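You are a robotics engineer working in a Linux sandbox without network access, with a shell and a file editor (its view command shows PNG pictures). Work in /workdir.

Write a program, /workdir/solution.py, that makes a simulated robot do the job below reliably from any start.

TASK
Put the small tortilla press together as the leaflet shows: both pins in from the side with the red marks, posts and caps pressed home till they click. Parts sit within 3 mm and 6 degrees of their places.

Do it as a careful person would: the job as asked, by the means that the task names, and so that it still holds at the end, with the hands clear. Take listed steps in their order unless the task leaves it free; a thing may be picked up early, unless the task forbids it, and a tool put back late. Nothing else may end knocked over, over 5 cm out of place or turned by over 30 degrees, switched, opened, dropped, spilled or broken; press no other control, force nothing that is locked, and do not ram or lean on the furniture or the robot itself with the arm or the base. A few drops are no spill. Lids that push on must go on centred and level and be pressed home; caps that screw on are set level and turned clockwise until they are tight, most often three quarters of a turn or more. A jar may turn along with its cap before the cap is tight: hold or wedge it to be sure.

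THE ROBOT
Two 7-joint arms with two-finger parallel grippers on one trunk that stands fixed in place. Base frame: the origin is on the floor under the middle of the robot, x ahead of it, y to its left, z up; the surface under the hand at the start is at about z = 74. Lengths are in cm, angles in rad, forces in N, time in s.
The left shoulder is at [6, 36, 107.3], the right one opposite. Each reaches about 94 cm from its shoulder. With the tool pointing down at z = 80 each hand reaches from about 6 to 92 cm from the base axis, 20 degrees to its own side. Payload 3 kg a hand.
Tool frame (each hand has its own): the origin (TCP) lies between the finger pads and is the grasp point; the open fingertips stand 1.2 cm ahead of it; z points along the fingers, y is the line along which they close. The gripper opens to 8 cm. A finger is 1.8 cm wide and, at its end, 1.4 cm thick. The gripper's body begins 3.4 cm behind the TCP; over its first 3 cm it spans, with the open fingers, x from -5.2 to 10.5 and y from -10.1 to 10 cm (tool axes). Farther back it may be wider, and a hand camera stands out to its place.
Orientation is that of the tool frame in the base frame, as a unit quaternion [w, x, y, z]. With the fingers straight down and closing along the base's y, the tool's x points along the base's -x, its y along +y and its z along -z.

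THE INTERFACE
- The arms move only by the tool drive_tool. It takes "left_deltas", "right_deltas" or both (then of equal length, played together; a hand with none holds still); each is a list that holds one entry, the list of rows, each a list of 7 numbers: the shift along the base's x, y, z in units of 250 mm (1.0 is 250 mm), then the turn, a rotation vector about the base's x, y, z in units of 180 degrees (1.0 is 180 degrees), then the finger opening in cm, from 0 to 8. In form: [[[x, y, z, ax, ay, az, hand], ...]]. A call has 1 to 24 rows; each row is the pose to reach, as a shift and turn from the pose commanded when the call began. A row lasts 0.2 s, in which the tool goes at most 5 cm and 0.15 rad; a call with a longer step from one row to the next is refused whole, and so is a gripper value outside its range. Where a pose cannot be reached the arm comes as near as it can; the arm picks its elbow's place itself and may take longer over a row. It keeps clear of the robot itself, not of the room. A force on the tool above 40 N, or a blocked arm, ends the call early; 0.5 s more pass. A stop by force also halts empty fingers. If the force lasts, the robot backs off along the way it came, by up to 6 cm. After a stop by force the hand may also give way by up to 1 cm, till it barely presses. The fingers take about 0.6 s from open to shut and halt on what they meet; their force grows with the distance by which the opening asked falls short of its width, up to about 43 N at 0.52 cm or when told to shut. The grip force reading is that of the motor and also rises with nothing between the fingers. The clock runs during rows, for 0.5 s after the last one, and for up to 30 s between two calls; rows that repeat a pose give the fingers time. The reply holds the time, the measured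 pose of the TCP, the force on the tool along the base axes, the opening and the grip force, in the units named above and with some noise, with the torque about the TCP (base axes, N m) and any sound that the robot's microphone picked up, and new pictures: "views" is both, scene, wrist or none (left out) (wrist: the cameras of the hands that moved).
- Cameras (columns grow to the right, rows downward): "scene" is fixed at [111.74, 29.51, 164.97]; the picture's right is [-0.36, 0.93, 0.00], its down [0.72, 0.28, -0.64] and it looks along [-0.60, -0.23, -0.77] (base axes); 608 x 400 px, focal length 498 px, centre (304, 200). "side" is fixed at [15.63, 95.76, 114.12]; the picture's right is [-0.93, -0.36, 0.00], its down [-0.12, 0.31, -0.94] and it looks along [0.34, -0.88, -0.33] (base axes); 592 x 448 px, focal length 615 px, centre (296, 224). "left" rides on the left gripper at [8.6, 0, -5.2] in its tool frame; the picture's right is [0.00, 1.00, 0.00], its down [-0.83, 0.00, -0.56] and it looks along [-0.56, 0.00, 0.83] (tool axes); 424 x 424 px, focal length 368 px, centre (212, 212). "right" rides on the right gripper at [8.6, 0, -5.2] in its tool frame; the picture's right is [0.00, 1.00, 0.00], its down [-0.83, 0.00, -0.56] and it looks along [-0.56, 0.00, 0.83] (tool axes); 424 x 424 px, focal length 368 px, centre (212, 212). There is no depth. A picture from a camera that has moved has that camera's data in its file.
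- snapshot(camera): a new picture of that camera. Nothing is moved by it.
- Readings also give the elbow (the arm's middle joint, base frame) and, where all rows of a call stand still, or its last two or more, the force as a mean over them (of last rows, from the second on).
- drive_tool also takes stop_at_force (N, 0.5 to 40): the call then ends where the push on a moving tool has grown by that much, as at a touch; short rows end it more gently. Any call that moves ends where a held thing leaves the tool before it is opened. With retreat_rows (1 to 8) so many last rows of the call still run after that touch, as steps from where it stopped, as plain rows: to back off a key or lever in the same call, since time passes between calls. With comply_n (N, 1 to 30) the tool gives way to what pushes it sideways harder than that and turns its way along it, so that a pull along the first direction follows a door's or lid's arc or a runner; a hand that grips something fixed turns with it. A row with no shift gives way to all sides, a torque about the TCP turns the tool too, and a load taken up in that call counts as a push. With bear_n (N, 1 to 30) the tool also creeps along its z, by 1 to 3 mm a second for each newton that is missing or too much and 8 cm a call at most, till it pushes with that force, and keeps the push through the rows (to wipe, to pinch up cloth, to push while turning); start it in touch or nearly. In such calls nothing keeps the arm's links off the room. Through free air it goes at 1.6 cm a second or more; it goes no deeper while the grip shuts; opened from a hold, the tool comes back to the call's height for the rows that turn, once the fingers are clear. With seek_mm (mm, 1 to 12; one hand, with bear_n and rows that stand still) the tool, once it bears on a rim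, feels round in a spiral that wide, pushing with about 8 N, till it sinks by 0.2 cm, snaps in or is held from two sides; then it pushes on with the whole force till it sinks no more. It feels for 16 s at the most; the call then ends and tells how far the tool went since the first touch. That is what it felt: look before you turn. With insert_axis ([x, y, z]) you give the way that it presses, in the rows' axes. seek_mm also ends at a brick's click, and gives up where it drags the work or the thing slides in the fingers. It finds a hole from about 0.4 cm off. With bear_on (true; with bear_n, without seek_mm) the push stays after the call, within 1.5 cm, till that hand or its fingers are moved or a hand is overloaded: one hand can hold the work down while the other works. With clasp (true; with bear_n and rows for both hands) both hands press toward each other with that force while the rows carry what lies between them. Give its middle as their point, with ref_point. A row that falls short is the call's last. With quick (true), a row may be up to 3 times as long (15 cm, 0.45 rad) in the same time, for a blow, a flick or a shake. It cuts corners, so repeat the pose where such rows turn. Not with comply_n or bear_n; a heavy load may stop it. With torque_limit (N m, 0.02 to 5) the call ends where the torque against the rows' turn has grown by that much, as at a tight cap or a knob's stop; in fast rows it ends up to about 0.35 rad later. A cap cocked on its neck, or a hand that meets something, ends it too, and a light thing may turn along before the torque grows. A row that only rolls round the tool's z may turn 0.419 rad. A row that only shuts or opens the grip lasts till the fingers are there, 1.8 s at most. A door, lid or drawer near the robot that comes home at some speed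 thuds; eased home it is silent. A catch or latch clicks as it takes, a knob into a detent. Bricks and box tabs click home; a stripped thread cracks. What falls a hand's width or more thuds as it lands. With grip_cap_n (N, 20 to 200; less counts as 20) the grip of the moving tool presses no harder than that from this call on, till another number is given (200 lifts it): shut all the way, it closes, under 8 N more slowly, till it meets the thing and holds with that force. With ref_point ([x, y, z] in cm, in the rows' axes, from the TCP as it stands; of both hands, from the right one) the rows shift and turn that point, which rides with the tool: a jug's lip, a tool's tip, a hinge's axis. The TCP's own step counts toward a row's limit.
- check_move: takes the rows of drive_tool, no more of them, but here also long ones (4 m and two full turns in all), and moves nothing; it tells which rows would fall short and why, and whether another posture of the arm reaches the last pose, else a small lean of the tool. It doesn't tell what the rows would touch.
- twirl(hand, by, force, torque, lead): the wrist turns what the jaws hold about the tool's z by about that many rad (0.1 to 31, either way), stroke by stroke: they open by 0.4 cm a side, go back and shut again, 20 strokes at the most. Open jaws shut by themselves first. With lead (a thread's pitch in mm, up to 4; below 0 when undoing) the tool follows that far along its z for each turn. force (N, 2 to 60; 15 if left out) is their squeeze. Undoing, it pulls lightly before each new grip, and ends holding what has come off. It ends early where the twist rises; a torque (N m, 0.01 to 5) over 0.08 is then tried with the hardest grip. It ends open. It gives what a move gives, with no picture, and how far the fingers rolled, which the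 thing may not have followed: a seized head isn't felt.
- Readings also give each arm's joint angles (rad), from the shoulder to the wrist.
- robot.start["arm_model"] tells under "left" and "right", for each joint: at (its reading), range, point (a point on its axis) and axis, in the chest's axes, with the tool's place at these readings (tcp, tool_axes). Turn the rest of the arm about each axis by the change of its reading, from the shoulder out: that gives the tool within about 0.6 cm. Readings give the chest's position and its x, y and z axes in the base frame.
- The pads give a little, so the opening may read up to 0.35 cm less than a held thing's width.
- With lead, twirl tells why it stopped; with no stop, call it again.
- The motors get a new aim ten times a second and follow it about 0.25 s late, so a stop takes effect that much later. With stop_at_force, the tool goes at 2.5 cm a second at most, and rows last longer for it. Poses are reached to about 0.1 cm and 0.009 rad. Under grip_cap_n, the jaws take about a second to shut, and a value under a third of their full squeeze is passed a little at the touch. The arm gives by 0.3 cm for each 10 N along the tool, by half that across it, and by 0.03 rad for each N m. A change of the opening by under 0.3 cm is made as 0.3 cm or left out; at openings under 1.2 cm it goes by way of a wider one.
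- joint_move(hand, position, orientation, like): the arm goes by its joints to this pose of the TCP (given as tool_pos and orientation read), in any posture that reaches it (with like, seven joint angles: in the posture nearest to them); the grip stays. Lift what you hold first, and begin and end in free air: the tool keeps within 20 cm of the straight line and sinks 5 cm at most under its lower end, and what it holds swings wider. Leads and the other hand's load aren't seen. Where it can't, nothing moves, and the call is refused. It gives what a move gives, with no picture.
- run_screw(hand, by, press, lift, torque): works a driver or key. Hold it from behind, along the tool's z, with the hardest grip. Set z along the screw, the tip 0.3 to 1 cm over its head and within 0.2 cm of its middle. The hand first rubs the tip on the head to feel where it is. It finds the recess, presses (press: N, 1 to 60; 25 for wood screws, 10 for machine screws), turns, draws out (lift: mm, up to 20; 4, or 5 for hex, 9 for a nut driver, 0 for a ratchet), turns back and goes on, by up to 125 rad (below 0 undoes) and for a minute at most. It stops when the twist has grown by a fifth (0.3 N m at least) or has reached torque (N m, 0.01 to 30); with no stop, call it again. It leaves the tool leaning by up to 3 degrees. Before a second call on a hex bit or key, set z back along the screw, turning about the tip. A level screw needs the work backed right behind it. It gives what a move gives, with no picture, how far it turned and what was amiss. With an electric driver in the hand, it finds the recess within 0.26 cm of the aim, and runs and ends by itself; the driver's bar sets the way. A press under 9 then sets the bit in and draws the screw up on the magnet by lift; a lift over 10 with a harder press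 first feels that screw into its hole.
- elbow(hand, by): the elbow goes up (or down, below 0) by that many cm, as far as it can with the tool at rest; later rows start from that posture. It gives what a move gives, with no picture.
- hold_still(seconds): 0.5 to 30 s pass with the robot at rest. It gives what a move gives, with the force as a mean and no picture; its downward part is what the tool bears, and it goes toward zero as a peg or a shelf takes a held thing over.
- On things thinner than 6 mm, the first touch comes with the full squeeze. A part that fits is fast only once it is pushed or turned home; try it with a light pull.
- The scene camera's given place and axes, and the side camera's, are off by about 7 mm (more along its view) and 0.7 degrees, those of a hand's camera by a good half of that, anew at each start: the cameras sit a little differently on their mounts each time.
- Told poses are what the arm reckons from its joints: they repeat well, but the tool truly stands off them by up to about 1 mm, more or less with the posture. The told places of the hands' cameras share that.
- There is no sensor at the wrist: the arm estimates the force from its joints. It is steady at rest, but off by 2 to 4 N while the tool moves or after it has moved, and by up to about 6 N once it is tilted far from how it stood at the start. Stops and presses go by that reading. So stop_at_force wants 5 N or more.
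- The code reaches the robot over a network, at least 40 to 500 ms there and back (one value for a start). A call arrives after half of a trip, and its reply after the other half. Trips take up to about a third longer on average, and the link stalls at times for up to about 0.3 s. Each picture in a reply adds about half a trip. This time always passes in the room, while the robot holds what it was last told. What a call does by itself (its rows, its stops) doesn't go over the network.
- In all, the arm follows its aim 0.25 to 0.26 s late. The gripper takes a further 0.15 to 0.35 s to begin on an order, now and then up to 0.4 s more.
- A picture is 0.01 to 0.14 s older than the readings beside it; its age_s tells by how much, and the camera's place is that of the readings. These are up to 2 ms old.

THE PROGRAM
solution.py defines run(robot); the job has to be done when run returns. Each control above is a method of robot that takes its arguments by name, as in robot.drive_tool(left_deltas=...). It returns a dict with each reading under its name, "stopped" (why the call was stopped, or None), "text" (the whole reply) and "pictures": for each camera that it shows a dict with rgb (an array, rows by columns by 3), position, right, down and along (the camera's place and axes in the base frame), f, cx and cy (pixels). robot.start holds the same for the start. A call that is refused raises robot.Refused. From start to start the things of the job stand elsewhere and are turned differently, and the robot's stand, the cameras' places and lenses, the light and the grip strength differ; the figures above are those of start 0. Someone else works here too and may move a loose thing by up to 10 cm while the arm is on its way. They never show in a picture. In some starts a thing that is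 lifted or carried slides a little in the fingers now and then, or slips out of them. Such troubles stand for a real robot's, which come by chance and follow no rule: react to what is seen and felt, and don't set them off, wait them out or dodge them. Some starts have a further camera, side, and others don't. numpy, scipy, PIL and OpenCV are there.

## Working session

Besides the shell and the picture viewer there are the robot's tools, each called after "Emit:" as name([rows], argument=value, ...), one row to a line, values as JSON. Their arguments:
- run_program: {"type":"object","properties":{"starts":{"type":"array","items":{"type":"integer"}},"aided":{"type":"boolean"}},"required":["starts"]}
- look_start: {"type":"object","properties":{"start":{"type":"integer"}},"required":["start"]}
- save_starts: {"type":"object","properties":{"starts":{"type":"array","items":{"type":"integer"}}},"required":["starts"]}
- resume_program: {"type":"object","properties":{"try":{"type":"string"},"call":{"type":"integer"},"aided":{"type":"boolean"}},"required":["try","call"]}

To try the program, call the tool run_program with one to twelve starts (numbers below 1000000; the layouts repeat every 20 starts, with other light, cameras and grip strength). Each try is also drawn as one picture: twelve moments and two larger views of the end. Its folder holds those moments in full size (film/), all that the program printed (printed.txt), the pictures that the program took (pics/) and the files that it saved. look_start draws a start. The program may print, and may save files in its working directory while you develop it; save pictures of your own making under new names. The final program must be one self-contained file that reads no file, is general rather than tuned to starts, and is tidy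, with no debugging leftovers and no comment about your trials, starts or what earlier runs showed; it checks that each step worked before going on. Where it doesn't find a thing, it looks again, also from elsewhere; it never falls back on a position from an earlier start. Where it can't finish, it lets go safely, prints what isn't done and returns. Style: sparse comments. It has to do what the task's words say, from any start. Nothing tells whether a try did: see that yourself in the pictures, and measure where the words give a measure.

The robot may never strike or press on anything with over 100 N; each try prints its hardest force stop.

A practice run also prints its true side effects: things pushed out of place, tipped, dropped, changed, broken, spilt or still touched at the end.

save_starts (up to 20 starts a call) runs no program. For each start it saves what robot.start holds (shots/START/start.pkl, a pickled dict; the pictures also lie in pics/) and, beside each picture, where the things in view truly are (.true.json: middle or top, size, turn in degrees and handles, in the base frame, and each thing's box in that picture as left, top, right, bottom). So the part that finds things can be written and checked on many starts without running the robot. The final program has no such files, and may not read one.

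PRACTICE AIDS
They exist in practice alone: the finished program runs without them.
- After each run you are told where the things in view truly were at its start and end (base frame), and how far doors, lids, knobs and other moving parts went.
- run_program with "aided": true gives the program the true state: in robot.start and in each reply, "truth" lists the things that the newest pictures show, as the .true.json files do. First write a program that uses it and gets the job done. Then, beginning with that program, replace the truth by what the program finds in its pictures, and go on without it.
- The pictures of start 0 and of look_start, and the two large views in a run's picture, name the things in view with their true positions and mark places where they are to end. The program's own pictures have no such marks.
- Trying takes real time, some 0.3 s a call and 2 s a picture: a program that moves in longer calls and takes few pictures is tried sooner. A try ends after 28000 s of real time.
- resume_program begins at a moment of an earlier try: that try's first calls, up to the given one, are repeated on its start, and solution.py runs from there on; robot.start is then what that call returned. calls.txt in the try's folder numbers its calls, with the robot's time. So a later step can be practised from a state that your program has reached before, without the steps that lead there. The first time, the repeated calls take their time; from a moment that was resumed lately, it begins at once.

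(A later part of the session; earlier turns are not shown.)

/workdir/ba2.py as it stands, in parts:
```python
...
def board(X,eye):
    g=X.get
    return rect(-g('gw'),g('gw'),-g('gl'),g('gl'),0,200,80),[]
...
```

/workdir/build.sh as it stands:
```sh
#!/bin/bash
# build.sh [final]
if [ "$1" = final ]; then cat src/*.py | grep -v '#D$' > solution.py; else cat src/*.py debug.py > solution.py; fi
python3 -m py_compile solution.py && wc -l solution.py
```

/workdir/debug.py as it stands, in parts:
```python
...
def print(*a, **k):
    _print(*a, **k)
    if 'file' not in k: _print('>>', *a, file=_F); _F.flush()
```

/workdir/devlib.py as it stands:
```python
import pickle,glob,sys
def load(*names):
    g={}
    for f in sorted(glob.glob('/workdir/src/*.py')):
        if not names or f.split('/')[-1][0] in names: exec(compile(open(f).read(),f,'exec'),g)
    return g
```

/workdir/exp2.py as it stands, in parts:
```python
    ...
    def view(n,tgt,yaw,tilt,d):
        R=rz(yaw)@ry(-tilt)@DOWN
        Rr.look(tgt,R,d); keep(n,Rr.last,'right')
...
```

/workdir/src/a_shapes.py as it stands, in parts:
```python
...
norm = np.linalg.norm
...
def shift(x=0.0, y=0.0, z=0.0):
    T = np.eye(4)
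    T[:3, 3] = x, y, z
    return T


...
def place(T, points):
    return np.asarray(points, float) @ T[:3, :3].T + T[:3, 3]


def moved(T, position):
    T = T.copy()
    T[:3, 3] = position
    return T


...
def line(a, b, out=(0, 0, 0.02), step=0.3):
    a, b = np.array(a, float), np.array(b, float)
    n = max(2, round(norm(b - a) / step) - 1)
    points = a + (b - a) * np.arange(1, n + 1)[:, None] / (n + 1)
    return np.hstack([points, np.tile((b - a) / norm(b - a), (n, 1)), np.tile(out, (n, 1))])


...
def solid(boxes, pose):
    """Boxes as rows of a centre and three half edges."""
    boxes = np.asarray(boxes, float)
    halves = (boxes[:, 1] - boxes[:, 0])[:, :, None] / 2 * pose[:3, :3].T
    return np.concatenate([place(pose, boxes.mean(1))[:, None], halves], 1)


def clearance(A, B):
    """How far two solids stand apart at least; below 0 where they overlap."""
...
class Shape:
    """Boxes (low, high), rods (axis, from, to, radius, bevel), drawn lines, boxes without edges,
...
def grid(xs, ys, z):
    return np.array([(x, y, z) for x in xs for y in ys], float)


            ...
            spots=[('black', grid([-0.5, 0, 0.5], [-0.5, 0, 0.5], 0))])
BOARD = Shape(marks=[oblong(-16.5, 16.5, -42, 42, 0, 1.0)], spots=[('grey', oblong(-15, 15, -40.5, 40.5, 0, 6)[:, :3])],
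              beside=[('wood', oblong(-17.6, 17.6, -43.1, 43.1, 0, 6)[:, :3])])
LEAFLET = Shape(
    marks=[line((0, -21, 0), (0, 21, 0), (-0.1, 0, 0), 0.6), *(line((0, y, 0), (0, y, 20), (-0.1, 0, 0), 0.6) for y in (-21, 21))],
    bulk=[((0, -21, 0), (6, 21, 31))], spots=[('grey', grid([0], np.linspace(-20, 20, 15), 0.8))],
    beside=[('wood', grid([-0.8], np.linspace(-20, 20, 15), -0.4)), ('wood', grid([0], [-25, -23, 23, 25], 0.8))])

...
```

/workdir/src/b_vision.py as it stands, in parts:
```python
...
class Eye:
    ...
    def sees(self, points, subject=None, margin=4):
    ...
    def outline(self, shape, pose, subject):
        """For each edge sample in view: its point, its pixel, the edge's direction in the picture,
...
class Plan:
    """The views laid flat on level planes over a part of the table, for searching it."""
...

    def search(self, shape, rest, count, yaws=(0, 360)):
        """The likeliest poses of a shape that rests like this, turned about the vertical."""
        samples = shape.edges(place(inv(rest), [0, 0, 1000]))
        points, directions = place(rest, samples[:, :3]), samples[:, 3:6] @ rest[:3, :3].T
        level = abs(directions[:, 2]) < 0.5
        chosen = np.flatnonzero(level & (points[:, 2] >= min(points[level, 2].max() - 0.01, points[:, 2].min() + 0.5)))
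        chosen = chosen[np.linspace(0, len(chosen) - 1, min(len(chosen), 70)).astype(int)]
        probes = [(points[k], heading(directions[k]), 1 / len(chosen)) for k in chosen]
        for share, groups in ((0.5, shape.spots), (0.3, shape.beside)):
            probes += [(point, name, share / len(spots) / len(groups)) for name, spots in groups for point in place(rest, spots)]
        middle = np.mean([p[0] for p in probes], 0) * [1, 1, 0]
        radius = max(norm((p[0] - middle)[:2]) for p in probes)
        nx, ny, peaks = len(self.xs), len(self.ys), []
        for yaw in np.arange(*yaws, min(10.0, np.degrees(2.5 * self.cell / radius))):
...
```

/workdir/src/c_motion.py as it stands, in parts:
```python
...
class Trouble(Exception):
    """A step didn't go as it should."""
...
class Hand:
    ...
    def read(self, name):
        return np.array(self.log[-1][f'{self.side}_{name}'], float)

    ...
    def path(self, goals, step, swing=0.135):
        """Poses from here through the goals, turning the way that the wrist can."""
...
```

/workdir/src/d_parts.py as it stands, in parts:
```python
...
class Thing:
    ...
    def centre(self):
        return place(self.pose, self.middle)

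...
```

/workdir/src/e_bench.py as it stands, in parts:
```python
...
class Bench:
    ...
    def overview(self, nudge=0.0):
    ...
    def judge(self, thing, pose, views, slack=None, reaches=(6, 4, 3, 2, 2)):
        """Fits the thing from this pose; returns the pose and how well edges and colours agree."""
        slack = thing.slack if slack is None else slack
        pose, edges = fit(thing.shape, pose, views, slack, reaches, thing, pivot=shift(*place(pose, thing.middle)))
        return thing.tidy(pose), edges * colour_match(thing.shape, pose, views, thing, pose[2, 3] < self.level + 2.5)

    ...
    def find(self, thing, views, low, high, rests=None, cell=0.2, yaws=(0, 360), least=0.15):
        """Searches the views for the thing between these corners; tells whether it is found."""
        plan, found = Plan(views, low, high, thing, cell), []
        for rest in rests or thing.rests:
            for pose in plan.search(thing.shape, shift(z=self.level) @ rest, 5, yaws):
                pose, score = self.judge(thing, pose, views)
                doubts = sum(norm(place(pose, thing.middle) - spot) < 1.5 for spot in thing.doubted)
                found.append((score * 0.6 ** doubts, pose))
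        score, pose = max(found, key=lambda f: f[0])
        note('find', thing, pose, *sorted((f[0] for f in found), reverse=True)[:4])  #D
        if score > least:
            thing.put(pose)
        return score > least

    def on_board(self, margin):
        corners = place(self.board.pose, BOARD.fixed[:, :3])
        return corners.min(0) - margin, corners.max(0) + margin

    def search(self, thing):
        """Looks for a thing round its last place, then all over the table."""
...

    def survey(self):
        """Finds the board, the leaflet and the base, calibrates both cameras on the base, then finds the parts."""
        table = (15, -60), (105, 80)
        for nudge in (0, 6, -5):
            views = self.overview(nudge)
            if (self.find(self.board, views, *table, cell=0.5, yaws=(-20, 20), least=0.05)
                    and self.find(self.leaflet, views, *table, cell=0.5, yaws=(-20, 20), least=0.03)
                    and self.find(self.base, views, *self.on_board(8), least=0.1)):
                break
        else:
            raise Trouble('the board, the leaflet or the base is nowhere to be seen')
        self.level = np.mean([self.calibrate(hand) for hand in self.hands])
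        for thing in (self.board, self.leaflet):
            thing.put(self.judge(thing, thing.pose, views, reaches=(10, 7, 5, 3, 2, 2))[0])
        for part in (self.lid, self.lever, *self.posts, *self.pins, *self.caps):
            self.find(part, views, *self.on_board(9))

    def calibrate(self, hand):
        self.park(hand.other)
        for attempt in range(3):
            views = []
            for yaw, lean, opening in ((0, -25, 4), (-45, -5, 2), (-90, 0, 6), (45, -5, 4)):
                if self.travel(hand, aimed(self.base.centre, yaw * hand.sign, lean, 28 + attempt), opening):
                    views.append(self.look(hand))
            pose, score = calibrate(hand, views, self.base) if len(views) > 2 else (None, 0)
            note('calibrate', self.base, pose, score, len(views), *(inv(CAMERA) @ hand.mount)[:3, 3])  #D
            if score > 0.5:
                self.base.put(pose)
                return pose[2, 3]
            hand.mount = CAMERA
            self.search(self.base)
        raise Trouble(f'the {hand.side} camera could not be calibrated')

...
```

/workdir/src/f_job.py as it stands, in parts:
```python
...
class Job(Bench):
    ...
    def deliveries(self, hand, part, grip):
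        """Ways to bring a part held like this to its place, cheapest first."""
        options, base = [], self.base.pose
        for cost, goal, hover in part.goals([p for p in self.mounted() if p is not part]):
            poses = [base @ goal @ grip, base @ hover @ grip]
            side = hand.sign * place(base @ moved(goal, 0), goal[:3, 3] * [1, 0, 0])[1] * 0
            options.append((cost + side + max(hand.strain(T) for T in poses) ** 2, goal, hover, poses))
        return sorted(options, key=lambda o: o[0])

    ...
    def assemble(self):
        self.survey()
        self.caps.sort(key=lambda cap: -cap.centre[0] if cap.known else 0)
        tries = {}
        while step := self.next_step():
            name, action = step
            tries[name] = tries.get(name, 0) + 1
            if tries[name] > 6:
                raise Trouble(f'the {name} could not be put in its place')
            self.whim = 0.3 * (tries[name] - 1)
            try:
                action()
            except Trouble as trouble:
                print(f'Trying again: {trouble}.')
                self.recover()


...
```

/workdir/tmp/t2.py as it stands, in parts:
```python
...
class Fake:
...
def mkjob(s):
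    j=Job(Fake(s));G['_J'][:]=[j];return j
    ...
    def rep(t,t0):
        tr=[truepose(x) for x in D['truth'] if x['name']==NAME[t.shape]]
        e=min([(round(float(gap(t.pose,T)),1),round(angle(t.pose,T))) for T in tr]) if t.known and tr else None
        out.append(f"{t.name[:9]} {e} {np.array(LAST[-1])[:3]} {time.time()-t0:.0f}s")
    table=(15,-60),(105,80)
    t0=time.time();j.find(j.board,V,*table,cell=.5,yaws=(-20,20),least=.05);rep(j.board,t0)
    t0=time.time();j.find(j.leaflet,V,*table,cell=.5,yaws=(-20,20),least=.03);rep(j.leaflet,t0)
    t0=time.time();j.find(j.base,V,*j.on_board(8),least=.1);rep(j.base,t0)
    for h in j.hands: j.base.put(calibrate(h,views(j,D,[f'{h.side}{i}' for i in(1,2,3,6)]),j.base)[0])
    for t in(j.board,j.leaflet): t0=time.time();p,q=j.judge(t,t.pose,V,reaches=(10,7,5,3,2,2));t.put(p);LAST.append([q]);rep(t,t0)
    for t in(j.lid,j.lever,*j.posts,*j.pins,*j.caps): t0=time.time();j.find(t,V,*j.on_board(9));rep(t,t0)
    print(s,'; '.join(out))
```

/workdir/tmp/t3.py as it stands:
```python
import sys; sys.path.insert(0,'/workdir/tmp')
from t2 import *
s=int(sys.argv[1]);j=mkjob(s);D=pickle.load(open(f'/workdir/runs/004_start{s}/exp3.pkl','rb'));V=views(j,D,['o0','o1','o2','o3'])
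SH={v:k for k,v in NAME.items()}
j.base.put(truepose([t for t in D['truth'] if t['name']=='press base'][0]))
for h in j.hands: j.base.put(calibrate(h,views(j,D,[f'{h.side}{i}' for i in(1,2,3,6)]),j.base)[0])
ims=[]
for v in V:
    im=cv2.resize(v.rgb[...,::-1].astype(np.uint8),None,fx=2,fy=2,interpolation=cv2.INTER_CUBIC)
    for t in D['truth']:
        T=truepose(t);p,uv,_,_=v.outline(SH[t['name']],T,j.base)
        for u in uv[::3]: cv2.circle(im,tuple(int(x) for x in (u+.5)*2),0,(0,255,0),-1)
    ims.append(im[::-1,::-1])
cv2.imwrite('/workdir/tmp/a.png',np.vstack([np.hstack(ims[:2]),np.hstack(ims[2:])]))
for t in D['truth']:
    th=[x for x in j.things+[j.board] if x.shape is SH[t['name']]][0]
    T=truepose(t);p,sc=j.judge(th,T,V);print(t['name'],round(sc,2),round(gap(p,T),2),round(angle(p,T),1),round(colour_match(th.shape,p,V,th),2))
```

View /workdir/tmp/a.png

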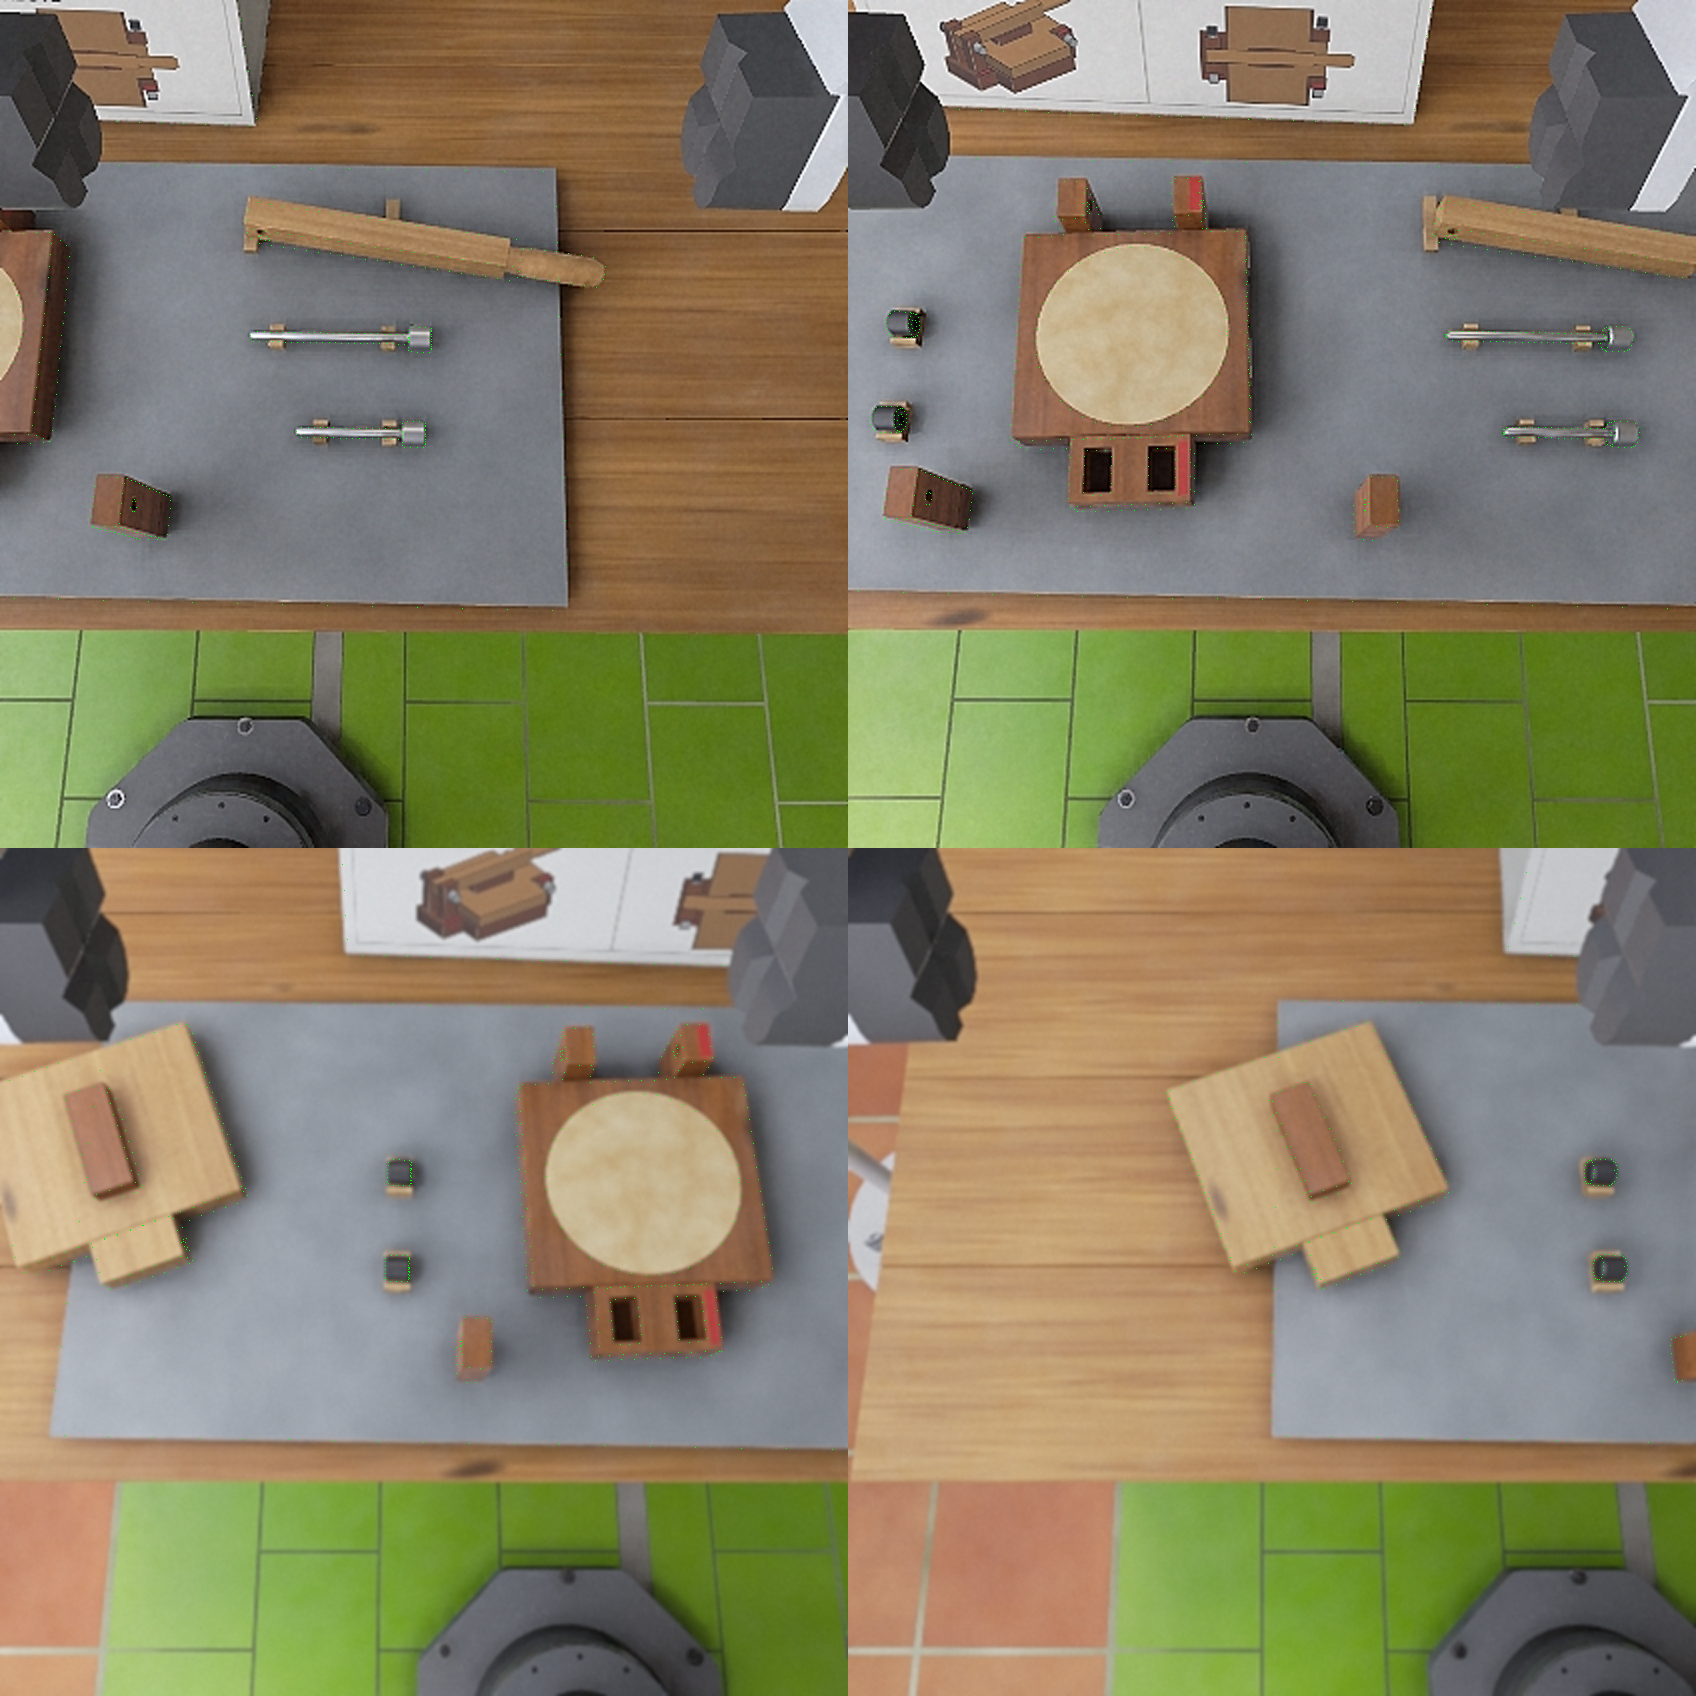

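```bash
cd /workdir && python3 - <<'EOF'
import re
p='src/b_vision.py';s=open(p).read()
s=s.replace('''    def search(self, shape, rest, count, yaws=(0, 360)):
        """The likeliest poses of a shape that rests like this, turned about the vertical."""
''','''    def search(self, shape, rest, ground, count, yaws):
        """The likeliest poses of a shape that rests like this, turned about the vertical."""
        rest = shift(z=ground) @ rest
''')
s=s.replace("points[:, 2].min() + 0.5)))","ground + 0.5)))")
open(p,'w').write(s)
p='src/e_bench.py';s=open(p).read()
s=s.replace("plan.search(thing.shape, shift(z=self.level) @ rest, 5, yaws)","plan.search(thing.shape, rest, self.level, 8, yaws)")
open(p,'w').write(s)
EOF
(python3 tmp/t2.py 0 1 2 3 > tmp/o1.txt 2>&1 &  python3 tmp/t2.py 5 7 10 13 > tmp/o2.txt 2>&1; wait); cat tmp/o1.txt tmp/o2.txt
```

```text
0 board (0.5, 0) [0.66 0.57 0.57] 0s; leaflet (0.2, 1) [0.65 0.44 0.42] 0s; base (0.4, 1) [0.56 0.28 0.19] 2s; board (0.2, 0) [0.87] 0s; leaflet (0.1, 0) [0.82] 0s; lid (0.1, 0) [0.73 0.5  0.34] 2s; lever (0.8, 4) [0.88 0.88 0.88] 7s; first pos (0.2, 0) [0.86 0.86 0.8 ] 1s; second po (0.1, 0) [0.8  0.8  0.28] 1s; long pin (0.1, 1) [0.54 0.45 0.45] 2s; short pin (0.3, 3) [0.58 0.44 0.43] 2s; long pin' (0.0, 178) [0.67 0.65 0.63] 1s; short pin (0.1, 180) [0.65 0.62 0.57] 1s
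1 board (0.4, 1) [0.63 0.54 0.53] 1s; leaflet (0.4, 0) [0.8  0.47 0.46] 0s; base (0.7, 1) [0.57 0.29 0.19] 3s; board (0.2, 0) [0.9] 0s; leaflet (0.1, 0) [0.86] 0s; lid (0.1, 0) [0.8  0.55 0.44] 2s; lever (0.6, 3) [0.8  0.61 0.59] 8s; first pos (0.1, 180) [0.89 0.89 0.86] 1s; second po (0.1, 0) [0.86 0.86 0.47] 1s; long pin (0.3, 2) [0.56 0.45 0.42] 2s; short pin (0.3, 3) [0.51 0.38 0.38] 2s; long pin' (0.1, 180) [0.71 0.69 0.67] 1s; short pin (0.1, 177) [0.67 0.66 0.64] 1s
2 board (11.3, 0) [0.44 0.36 0.29] 1s; leaflet (1.0, 0) [0.67 0.48 0.44] 1s; base (0.3, 0) [0.54 0.47 0.26] 3s; board (11.6, 0) [0.68] 0s; leaflet (0.2, 0) [0.87] 0s; lid (0.1, 0) [0.79 0.19 0.07] 2s; lever (0.1, 2) [0.83 0.82 0.69] 7s; first pos (0.1, 0) [0.83 0.83 0.8 ] 1s; second po (0.1, 0) [0.8  0.8  0.53] 1s; long pin (0.2, 1) [0.49 0.42 0.4 ] 2s; short pin (0.3, 3) [0.52 0.46 0.38] 2s; long pin' (0.1, 178) [0.74 0.73 0.71] 1s; short pin (0.1, 179) [0.73 0.71 0.63] 1s
3 board (0.4, 0) [0.89 0.72 0.71] 1s; leaflet (0.1, 0) [0.91 0.55 0.44] 0s; base (0.6, 0) [0.74 0.27 0.19] 2s; board (0.2, 0) [0.93] 0s; leaflet (0.1, 0) [0.83] 0s; lid (0.1, 1) [0.85 0.64 0.34] 2s; lever (0.1, 1) [0.81 0.81 0.81] 7s; first pos (0.1, 1) [0.85 0.85 0.84] 1s; second po (0.1, 179) [0.84 0.84 0.33] 1s; long pin (0.4, 1) [0.58 0.47 0.45] 2s; short pin (7.4, 1) [0.51 0.48 0.38] 2s; long pin' (0.1, 179) [0.68 0.68 0.67] 1s; short pin (0.1, 177) [0.67 0.67 0.66] 1s
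5 board (0.7, 0) [0.45 0.41 0.41] 0s; leaflet (0.4, 0) [0.63 0.34 0.33] 0s; base (0.5, 0) [0.57 0.3  0.21] 2s; board (0.3, 0) [0.77] 0s; leaflet (0.0, 0) [0.76] 0s; lid (0.2, 0) [0.76 0.5  0.35] 2s; lever (1.1, 1) [0.88 0.88 0.87] 6s; first pos (0.1, 1) [0.87 0.87 0.78] 1s; second po (0.2, 1) [0.78 0.78 0.52] 1s; long pin (0.2, 1) [0.55 0.43 0.42] 2s; short pin (0.3, 2) [0.53 0.41 0.4 ] 2s; long pin' (0.3, 3) [0.65 0.65 0.64] 1s; short pin (0.3, 178) [0.65 0.64 0.62] 1s
7 board (16.3, 0) [0.37 0.36 0.34] 0s; leaflet (0.2, 1) [0.49 0.33 0.22] 0s; base (0.6, 1) [0.6  0.27 0.23] 2s; board (16.5, 0) [0.62] 0s; leaflet (0.1, 0) [0.79] 0s; lid (0.1, 0) [0.87 0.13 0.09] 2s; lever (0.4, 8) [0.55 0.55 0.54] 7s; first pos (0.1, 179) [0.89 0.89 0.76] 1s; second po (0.1, 179) [0.76 0.76 0.48] 1s; long pin (0.2, 1) [0.55 0.48 0.46] 2s; short pin (0.2, 2) [0.52 0.42 0.37] 2s; long pin' (0.2, 177) [0.72 0.71 0.71] 1s; short pin (0.1, 177) [0.71 0.68 0.65] 1s
10 board (0.4, 0) [0.36 0.27 0.25] 0s; leaflet (41.9, 1) [0.51 0.5  0.48] 0s; base (1.0, 0) [0.46 0.41 0.23] 3s; board (0.2, 0) [0.74] 0s; leaflet (41.2, 1) [0.28] 0s; lid (32.9, 113) [0.18 0.15 0.14] 3s; lever (0.5, 4) [0.55 0.55 0.55] 7s; first pos (10.1, 170) [0.5  0.5  0.38] 1s; second po (0.7, 3) [0.61 0.61 0.38] 1s; long pin (0.3, 0) [0.59 0.37 0.35] 2s; short pin (0.4, 3) [0.5  0.43 0.4 ] 2s; long pin' (35.1, 73) [0.42 0.36 0.31] 1s; short pin (21.4, 11) [0.36 0.25 0.2 ] 1s
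13 board (0.5, 0) [0.6  0.53 0.52] 0s; leaflet (0.2, 0) [0.63 0.32 0.31] 0s; base (0.5, 0) [0.63 0.28 0.19] 3s; board (0.1, 0) [0.88] 0s; leaflet (0.0, 0) [0.82] 0s; lid (0.0, 0) [0.8  0.66 0.41] 2s; lever (0.1, 1) [0.86 0.85 0.83] 8s; first pos (0.1, 180) [0.86 0.86 0.85] 1s; second po (0.1, 179) [0.85 0.85 0.37] 1s; long pin (0.2, 1) [0.58 0.55 0.49] 2s; short pin (7.2, 1) [0.56 0.55 0.48] 2s; long pin' (0.1, 178) [0.69 0.67 0.67] 1s; short pin (0.1, 179) [0.67 0.66 0.63] 1s
```

```bash
cd /workdir && for s in 10 2 7; do python3 tmp/t3.py $s | tr '\n' ';'; echo; python3 -c "
import cv2; im=cv2.imread('tmp/a.png'); cv2.imwrite('tmp/s$s.png',cv2.resize(im,None,fx=.36,fy=.36,interpolation=cv2.INTER_AREA))"; done; python3 -c "
import cv2,numpy as np; cv2.imwrite('tmp/a.png',np.hstack([cv2.imread(f'tmp/s{s}.png') for s in (10,2,7)]))"
```

```text
press base 0.81 0.09 0.0 1.0;press lid 0.8 0.11 0.4 1.0;press lever 0.79 0.47 2.4 0.91;long hinge pin 0.6 0.31 0.5 1.0;short lever pin 0.5 0.42 3.3 1.0;press post 0.79 0.16 1.6 1.0;press post 0.8 0.15 1.8 1.0;pin cap 0.6 0.13 2.5 1.0;pin cap 0.62 0.05 4.4 1.0;grey work board 0.87 0.14 0.0 1.0;tortilla press leaflet 0.87 0.07 0.1 1.0;
press base 0.78 0.08 0.2 1.0;press lid 0.79 0.14 0.2 1.0;press lever 0.83 0.13 2.3 1.0;long hinge pin 0.48 0.16 1.5 1.0;short lever pin 0.51 0.24 2.9 1.0;press post 0.83 0.1 0.1 1.0;press post 0.8 0.09 0.1 1.0;pin cap 0.71 0.13 2.4 1.0;pin cap 0.7 0.08 0.4 1.0;tortilla press leaflet 0.87 0.17 0.1 1.0;grey work board 0.85 0.15 0.0 1.0;
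press base 0.81 0.07 0.5 1.0;press lid 0.87 0.08 0.5 1.0;press lever 0.55 0.37 6.7 0.77;long hinge pin 0.55 0.24 1.2 1.0;short lever pin 0.53 0.23 2.5 1.0;press post 0.89 0.06 1.0 1.0;press post 0.76 0.13 1.1 1.0;pin cap 0.69 0.07 1.8 1.0;pin cap 0.66 0.1 2.7 1.0;grey work board 0.82 0.15 0.4 1.0;tortilla press leaflet 0.79 0.11 0.3 1.0;
```

View /workdir/tmp/a.png

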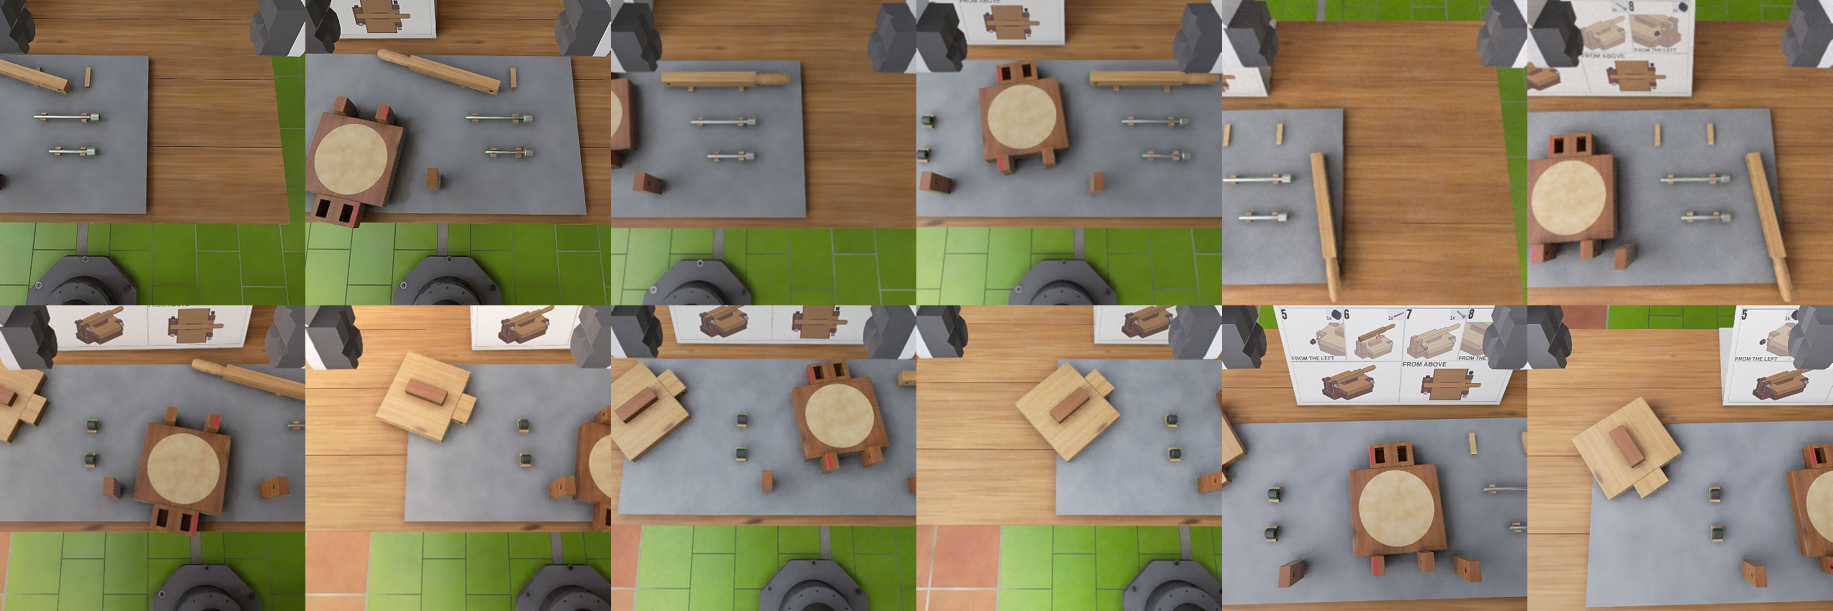

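```bash
cd /workdir && python3 - <<'EOF'
p='src/a_shapes.py';s=open(p).read()
old=s[s.index("BOARD = Shape("):s.index("LEAFLET = Shape(")]
new='''BOARD = Shape(
    marks=[*(line((x, -42, 0), (x, 42, 0), step=2) for x in (-16.5, 16.5)),
           *(line((-16.5, y, 0), (16.5, y, 0), step=0.8) for y in (-42, 42))],
    spots=[('grey', grid(np.linspace(-15, 15, 8), [y], 0)) for y in (-40.5, 40.5)],
    beside=[('wood', grid(np.linspace(-15, 15, 8), [y], 0)) for y in (-43.5, 43.5)])
'''
s=s.replace(old,new)
open(p,'w').write(s)
p='src/e_bench.py';s=open(p).read()
old=s[s.index("        plan, found = Plan(views"):s.index("        score, pose = max(found")]
new='''        plan, found = Plan(views, low, high, thing, cell), []
        others = [solid(t.shape.bounds, t.pose) for t in self.things if t.known and t is not thing]
        spots = np.vstack([points for _, points in thing.shape.spots])
        for rest in rests or thing.rests:
            for pose in plan.search(thing.shape, rest, self.level, 8, yaws):
                pose, score = self.judge(thing, pose, views)
                seen = np.any([view.sees(place(pose, spots), thing) for view in views], 0).mean()
                doubts = sum(norm(place(pose, thing.middle) - spot) < 1.5 for spot in thing.doubted)
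                if others and thing.shape.bounds and clearance(solid(thing.shape.bounds, pose), np.concatenate(others)) < -0.5:
                    doubts += 2
                found.append((score * min(1, seen / 0.6) * 0.6 ** doubts, pose))
'''
s=s.replace(old,new)
old=s[s.index("    def survey(self):"):s.index("    def calibrate(self, hand):")]
new='''    def find_setting(self, views):
        table = (15, -60), (105, 80)
        return (self.find(self.board, views, *table, cell=0.5, yaws=(-20, 20), least=0.05)
                and self.find(self.leaflet, views, *table, cell=0.5, yaws=(-20, 20), least=0.05))

    def survey(self):
        """Finds the board, the leaflet and the base, calibrates both cameras on the base, then finds the parts."""
        for nudge in (0, 6, -5):
            views = self.overview(nudge)
            if self.find_setting(views) and self.find(self.base, views, *self.on_board(8), least=0.1):
                break
        else:
            raise Trouble('the board, the leaflet or the base is nowhere to be seen')
        self.level = np.mean([self.calibrate(hand) for hand in self.hands])
        self.find_setting(views)
        for part in (self.lid, self.lever, *self.posts, *self.pins, *self.caps):
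            self.find(part, views, *self.on_board(9))

'''
s=s.replace(old,new)
open(p,'w').write(s)
p='tmp/t2.py';s=open(p).read()
old=s[s.index("    for t in(j.board,j.leaflet): t0"):s.index("    for t in(j.lid,j.lever")]
new='''    for t in(j.board,j.leaflet): t0=time.time();j.find(t,V,*table,cell=.5,yaws=(-20,20),least=.05);rep(t,t0)
'''
s=s.replace(old,new).replace("{np.array(LAST[-1])[:3]} {time.time()-t0:.0f}s","{LAST[-1][0]:.2f}").replace("t.name[:9]","t.name[:5]")
open(p,'w').write(s)
EOF
(python3 tmp/t2.py 0 1 2 3 > tmp/o1.txt 2>&1 &  python3 tmp/t2.py 5 7 10 13 > tmp/o2.txt 2>&1; wait); cat tmp/o1.txt tmp/o2.txt
```

```text
0 board (0.5, 0) 0.36; leafl (0.2, 1) 0.65; base (0.4, 1) 0.56; board (0.2, 0) 0.53; leafl (0.1, 0) 0.82; lid (0.1, 0) 0.73; lever (0.8, 4) 0.88; first (0.2, 0) 0.86; secon (0.1, 0) 0.80; long  (0.1, 1) 0.55; short (0.3, 3) 0.58; long  (0.0, 178) 0.67; short (0.1, 180) 0.65
1 board (0.4, 1) 0.37; leafl (0.4, 0) 0.80; base (0.7, 1) 0.57; board (0.2, 0) 0.57; leafl (0.1, 0) 0.86; lid (0.1, 0) 0.80; lever (0.6, 3) 0.80; first (0.1, 180) 0.89; secon (0.1, 0) 0.86; long  (0.3, 2) 0.56; short (0.3, 3) 0.51; long  (0.1, 180) 0.71; short (0.1, 177) 0.67
2 board (0.5, 1) 0.15; leafl (1.0, 0) 0.67; base (0.3, 0) 0.54; board (0.2, 0) 0.38; leafl (0.2, 0) 0.87; lid (0.1, 0) 0.79; lever (0.1, 2) 0.83; first (0.1, 0) 0.83; secon (0.1, 0) 0.80; long  (0.2, 1) 0.49; short (0.3, 3) 0.52; long  (0.1, 178) 0.74; short (0.1, 179) 0.73
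3 board (0.4, 0) 0.85; leafl (0.1, 0) 0.91; base (0.6, 0) 0.74; board (0.1, 0) 0.94; leafl (0.1, 0) 0.83; lid (0.1, 1) 0.85; lever (0.1, 1) 0.81; first (0.1, 1) 0.85; secon (0.1, 1) 0.84; long  (0.4, 1) 0.58; short (0.3, 3) 0.48; long  (0.1, 179) 0.68; short (0.1, 177) 0.67
5 board (0.5, 1) 0.40; leafl (0.4, 0) 0.63; base (0.5, 0) 0.57; board (0.3, 0) 0.57; leafl (0.1, 0) 0.78; lid (0.2, 0) 0.76; lever (1.1, 1) 0.88; first (0.1, 1) 0.87; secon (0.2, 179) 0.78; long  (0.2, 1) 0.55; short (0.3, 2) 0.53; long  (0.3, 3) 0.65; short (0.3, 178) 0.65
7 board (0.5, 1) 0.20; leafl (0.2, 1) 0.49; base (0.6, 1) 0.60; board (0.2, 0) 0.46; leafl (0.1, 0) 0.79; lid (0.1, 0) 0.87; lever (0.4, 8) 0.55; first (0.1, 179) 0.89; secon (0.1, 179) 0.76; long  (0.2, 1) 0.55; short (0.2, 2) 0.52; long  (0.2, 177) 0.72; short (0.1, 177) 0.71
10 board (0.4, 0) 0.28; leafl (41.9, 1) 0.51; base (1.0, 0) 0.17; board (0.2, 0) 0.66; leafl (0.7, 0) 0.52; lid (0.7, 1) 0.65; lever (0.5, 4) 0.58; first (15.7, 89) 0.35; secon (23.0, 91) 0.34; long  (0.3, 0) 0.60; short (0.4, 3) 0.51; long  (0.4, 177) 0.59; short (0.2, 85) 0.58
13 board (0.5, 0) 0.34; leafl (0.2, 0) 0.63; base (0.5, 0) 0.63; board (0.1, 0) 0.55; leafl (0.0, 0) 0.82; lid (0.0, 0) 0.80; lever (0.1, 1) 0.86; first (0.1, 180) 0.86; secon (0.1, 179) 0.85; long  (0.2, 1) 0.58; short (0.3, 3) 0.55; long  (0.1, 178) 0.69; short (0.1, 179) 0.67
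```

```bash
cd /workdir && cat > tmp/t4.py <<'EOF'
import sys; sys.path.insert(0,'/workdir/tmp')
from t2 import *
s=int(sys.argv[1]);j=mkjob(s);D=pickle.load(open(f'/workdir/runs/004_start{s}/exp3.pkl','rb'));V=views(j,D,['o0','o1','o2','o3'])
j.find_setting(V)
print([t for t in D['truth'] if 'leaf' in t['name']])
ims=[]
for v in V:
    im=v.rgb[...,::-1].astype(np.uint8).copy()
    for th in (j.board,j.leaflet):
        p,uv,_,_=v.outline(th.shape,th.pose,th)
        for u in uv: cv2.circle(im,tuple(int(x) for x in (u+.5)),1,(0,255,0),-1)
    ims.append(np.vstack([im[::-1,::-1],(np.dstack([v.colours[k] for k in('grey','light','dark')])*255).astype(np.uint8)[::-1,::-1]]))
cv2.imwrite('/workdir/tmp/a.png',np.hstack(ims))
EOF
python3 tmp/t4.py 10
```

```text
10s find board @[55.99 14.93 75.21] 0 0.28 0.14 0.13 0.10
10s find leaflet @[39.43 40.89 74.1 ] -0 0.51 0.50 0.48 0.40
[{'name': 'tortilla press leaflet', 'centre': [86.4, 22.6, 87.3], 'size': [42.0, 19.3, 26.5], 'yaw': -89.0, 'tilt': 0, 'foot_top_z': [74.0, 100.5]}]
```

View /workdir/tmp/a.png

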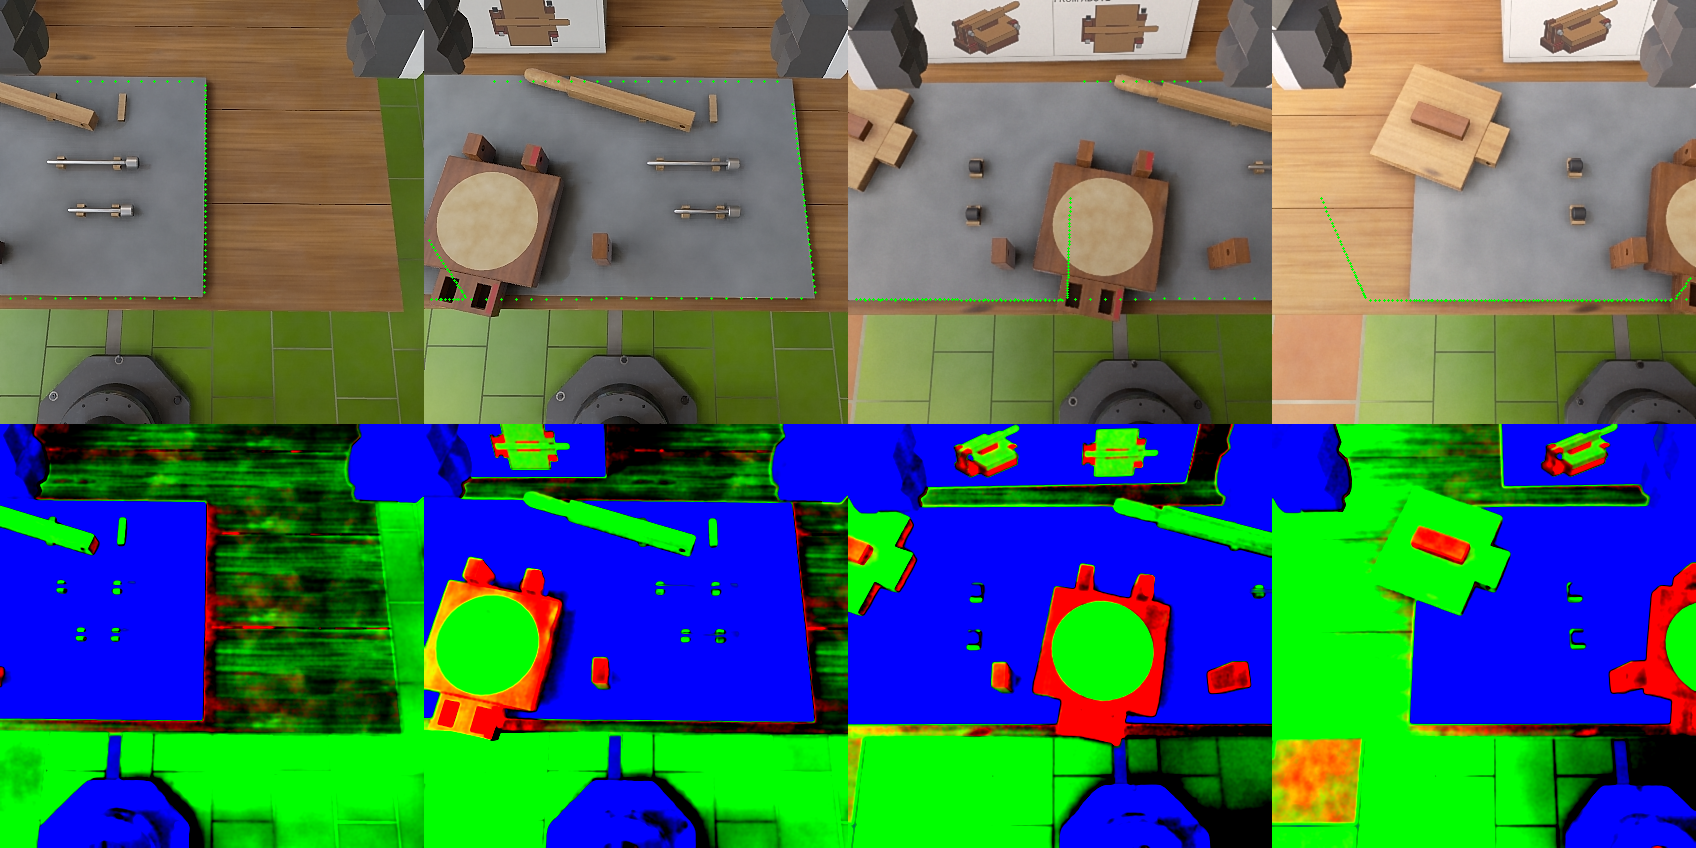

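```bash
cd /workdir && python3 - <<'EOF'
p='src/e_bench.py';s=open(p).read()
old=s[s.index("    def find_setting(self"):s.index("    def survey(self):")]
new='''    def find_setting(self, views):
        """Finds the board, and the leaflet behind it."""
        return (self.find(self.board, views, (15, -60), (105, 80), cell=0.5, yaws=(-20, 20), least=0.05) and
                self.find(self.leaflet, views, self.board.centre + [12, -60, 0], (115, 80), cell=0.5, yaws=(-20, 20), least=0.1))

'''
s=s.replace(old,new)
open(p,'w').write(s)
p='src/f_job.py';s=open(p).read()
s=s.replace("""            side = hand.sign * place(base @ moved(goal, 0), goal[:3, 3] * [1, 0, 0])[1] * 0
            options.append((cost + side + max(""","""            options.append((cost + max(""")
s=s.replace("        self.caps.sort(key=lambda cap: -cap.centre[0] if cap.known else 0)\n","")
open(p,'w').write(s)
p='tmp/t2.py';s=open(p).read()
s=s.replace("j.find(j.leaflet,V,*table,cell=.5,yaws=(-20,20),least=.03)","j.find_setting(V)").replace("j.find(t,V,*table,cell=.5,yaws=(-20,20),least=.05);rep(t,t0)","j.find_setting(V);rep(t,t0)")
open(p,'w').write(s)
EOF
python3 tmp/t2.py 10; ./build.sh
```

```text
10 board (0.4, 0) 0.28; leafl (0.8, 2) 0.50; base (0.7, 0) 0.47; board (0.1, 0) 0.87; leafl (0.1, 0) 0.87; lid (0.1, 0) 0.80; lever (0.5, 3) 0.79; first (0.2, 2) 0.81; secon (18.3, 92) 0.58; long  (0.3, 0) 0.61; short (0.4, 3) 0.51; long  (0.0, 4) 0.63; short (0.1, 3) 0.59
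1425 solution.py
```

Emit:
run_program(starts=[0])

```text
start 0: the program ran to its end; ended at 221 s after 148 calls; force stops 0; side effects: tp lid is still touched; picture: runs/015_start0/film.png
truly, at the start (base frame, cm): press base middle [56.8, 6.2, 77.7], turned -88.0 degrees; press lid middle [59.5, 43.2, 76.9], turned 111.0 degrees; press lever middle [64.7, -28.3, 76.8], turned 171.0 degrees; long hinge pin middle [57.9, -22.3, 76.2], turned 179.0 degrees; short lever pin middle [50.9, -23.9, 76.2], turned 179.0 degrees; press post middle [45.5, 18.1, 79.2], turned -91.0 degrees; press post middle [45.1, -9.9, 79.2], turned -91.0 degrees; pin cap middle [58.7, 22.9, 76.4], turned -1.0 degrees; pin cap middle [51.7, 23.0, 76.4], turned -1.0 degrees; grey work board middle [56.3, 3.9, 75.1], turned -91.0 degrees; tortilla press leaflet middle [87.0, 6.0, 87.3], turned -92.0 degrees
truly, at the end (base frame, cm): press base middle [56.9, 6.2, 77.7], turned -88.0 degrees; press lid middle [39.1, 56.0, 101.5], turned 90.0 degrees; press lever middle [64.7, -28.3, 76.8], turned 171.0 degrees; long hinge pin middle [57.9, -22.3, 76.2], turned 179.0 degrees; short lever pin middle [50.9, -23.9, 76.2], turned 179.0 degrees; press post middle [47.8, 8.0, 80.3], turned -88.0 degrees; press post middle [47.9, 3.8, 80.3], turned -89.0 degrees; pin cap middle [58.7, 22.9, 76.4], turned -1.0 degrees; pin cap middle [51.7, 23.0, 76.4], turned -1.0 degrees
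Trying again: the left hand has no clear way.
Trying again: the left hand has no clear way.
Trying again: the left hand has no clear way.
Trying again: the left hand has no clear way.
Trying again: the left hand has no clear way.
Trying again: the left hand has no clear way.
Stopped: the lid could not be put in its place.
Not done: lid, long pin, long pin's cap, lever, short pin, short pin's cap.
```

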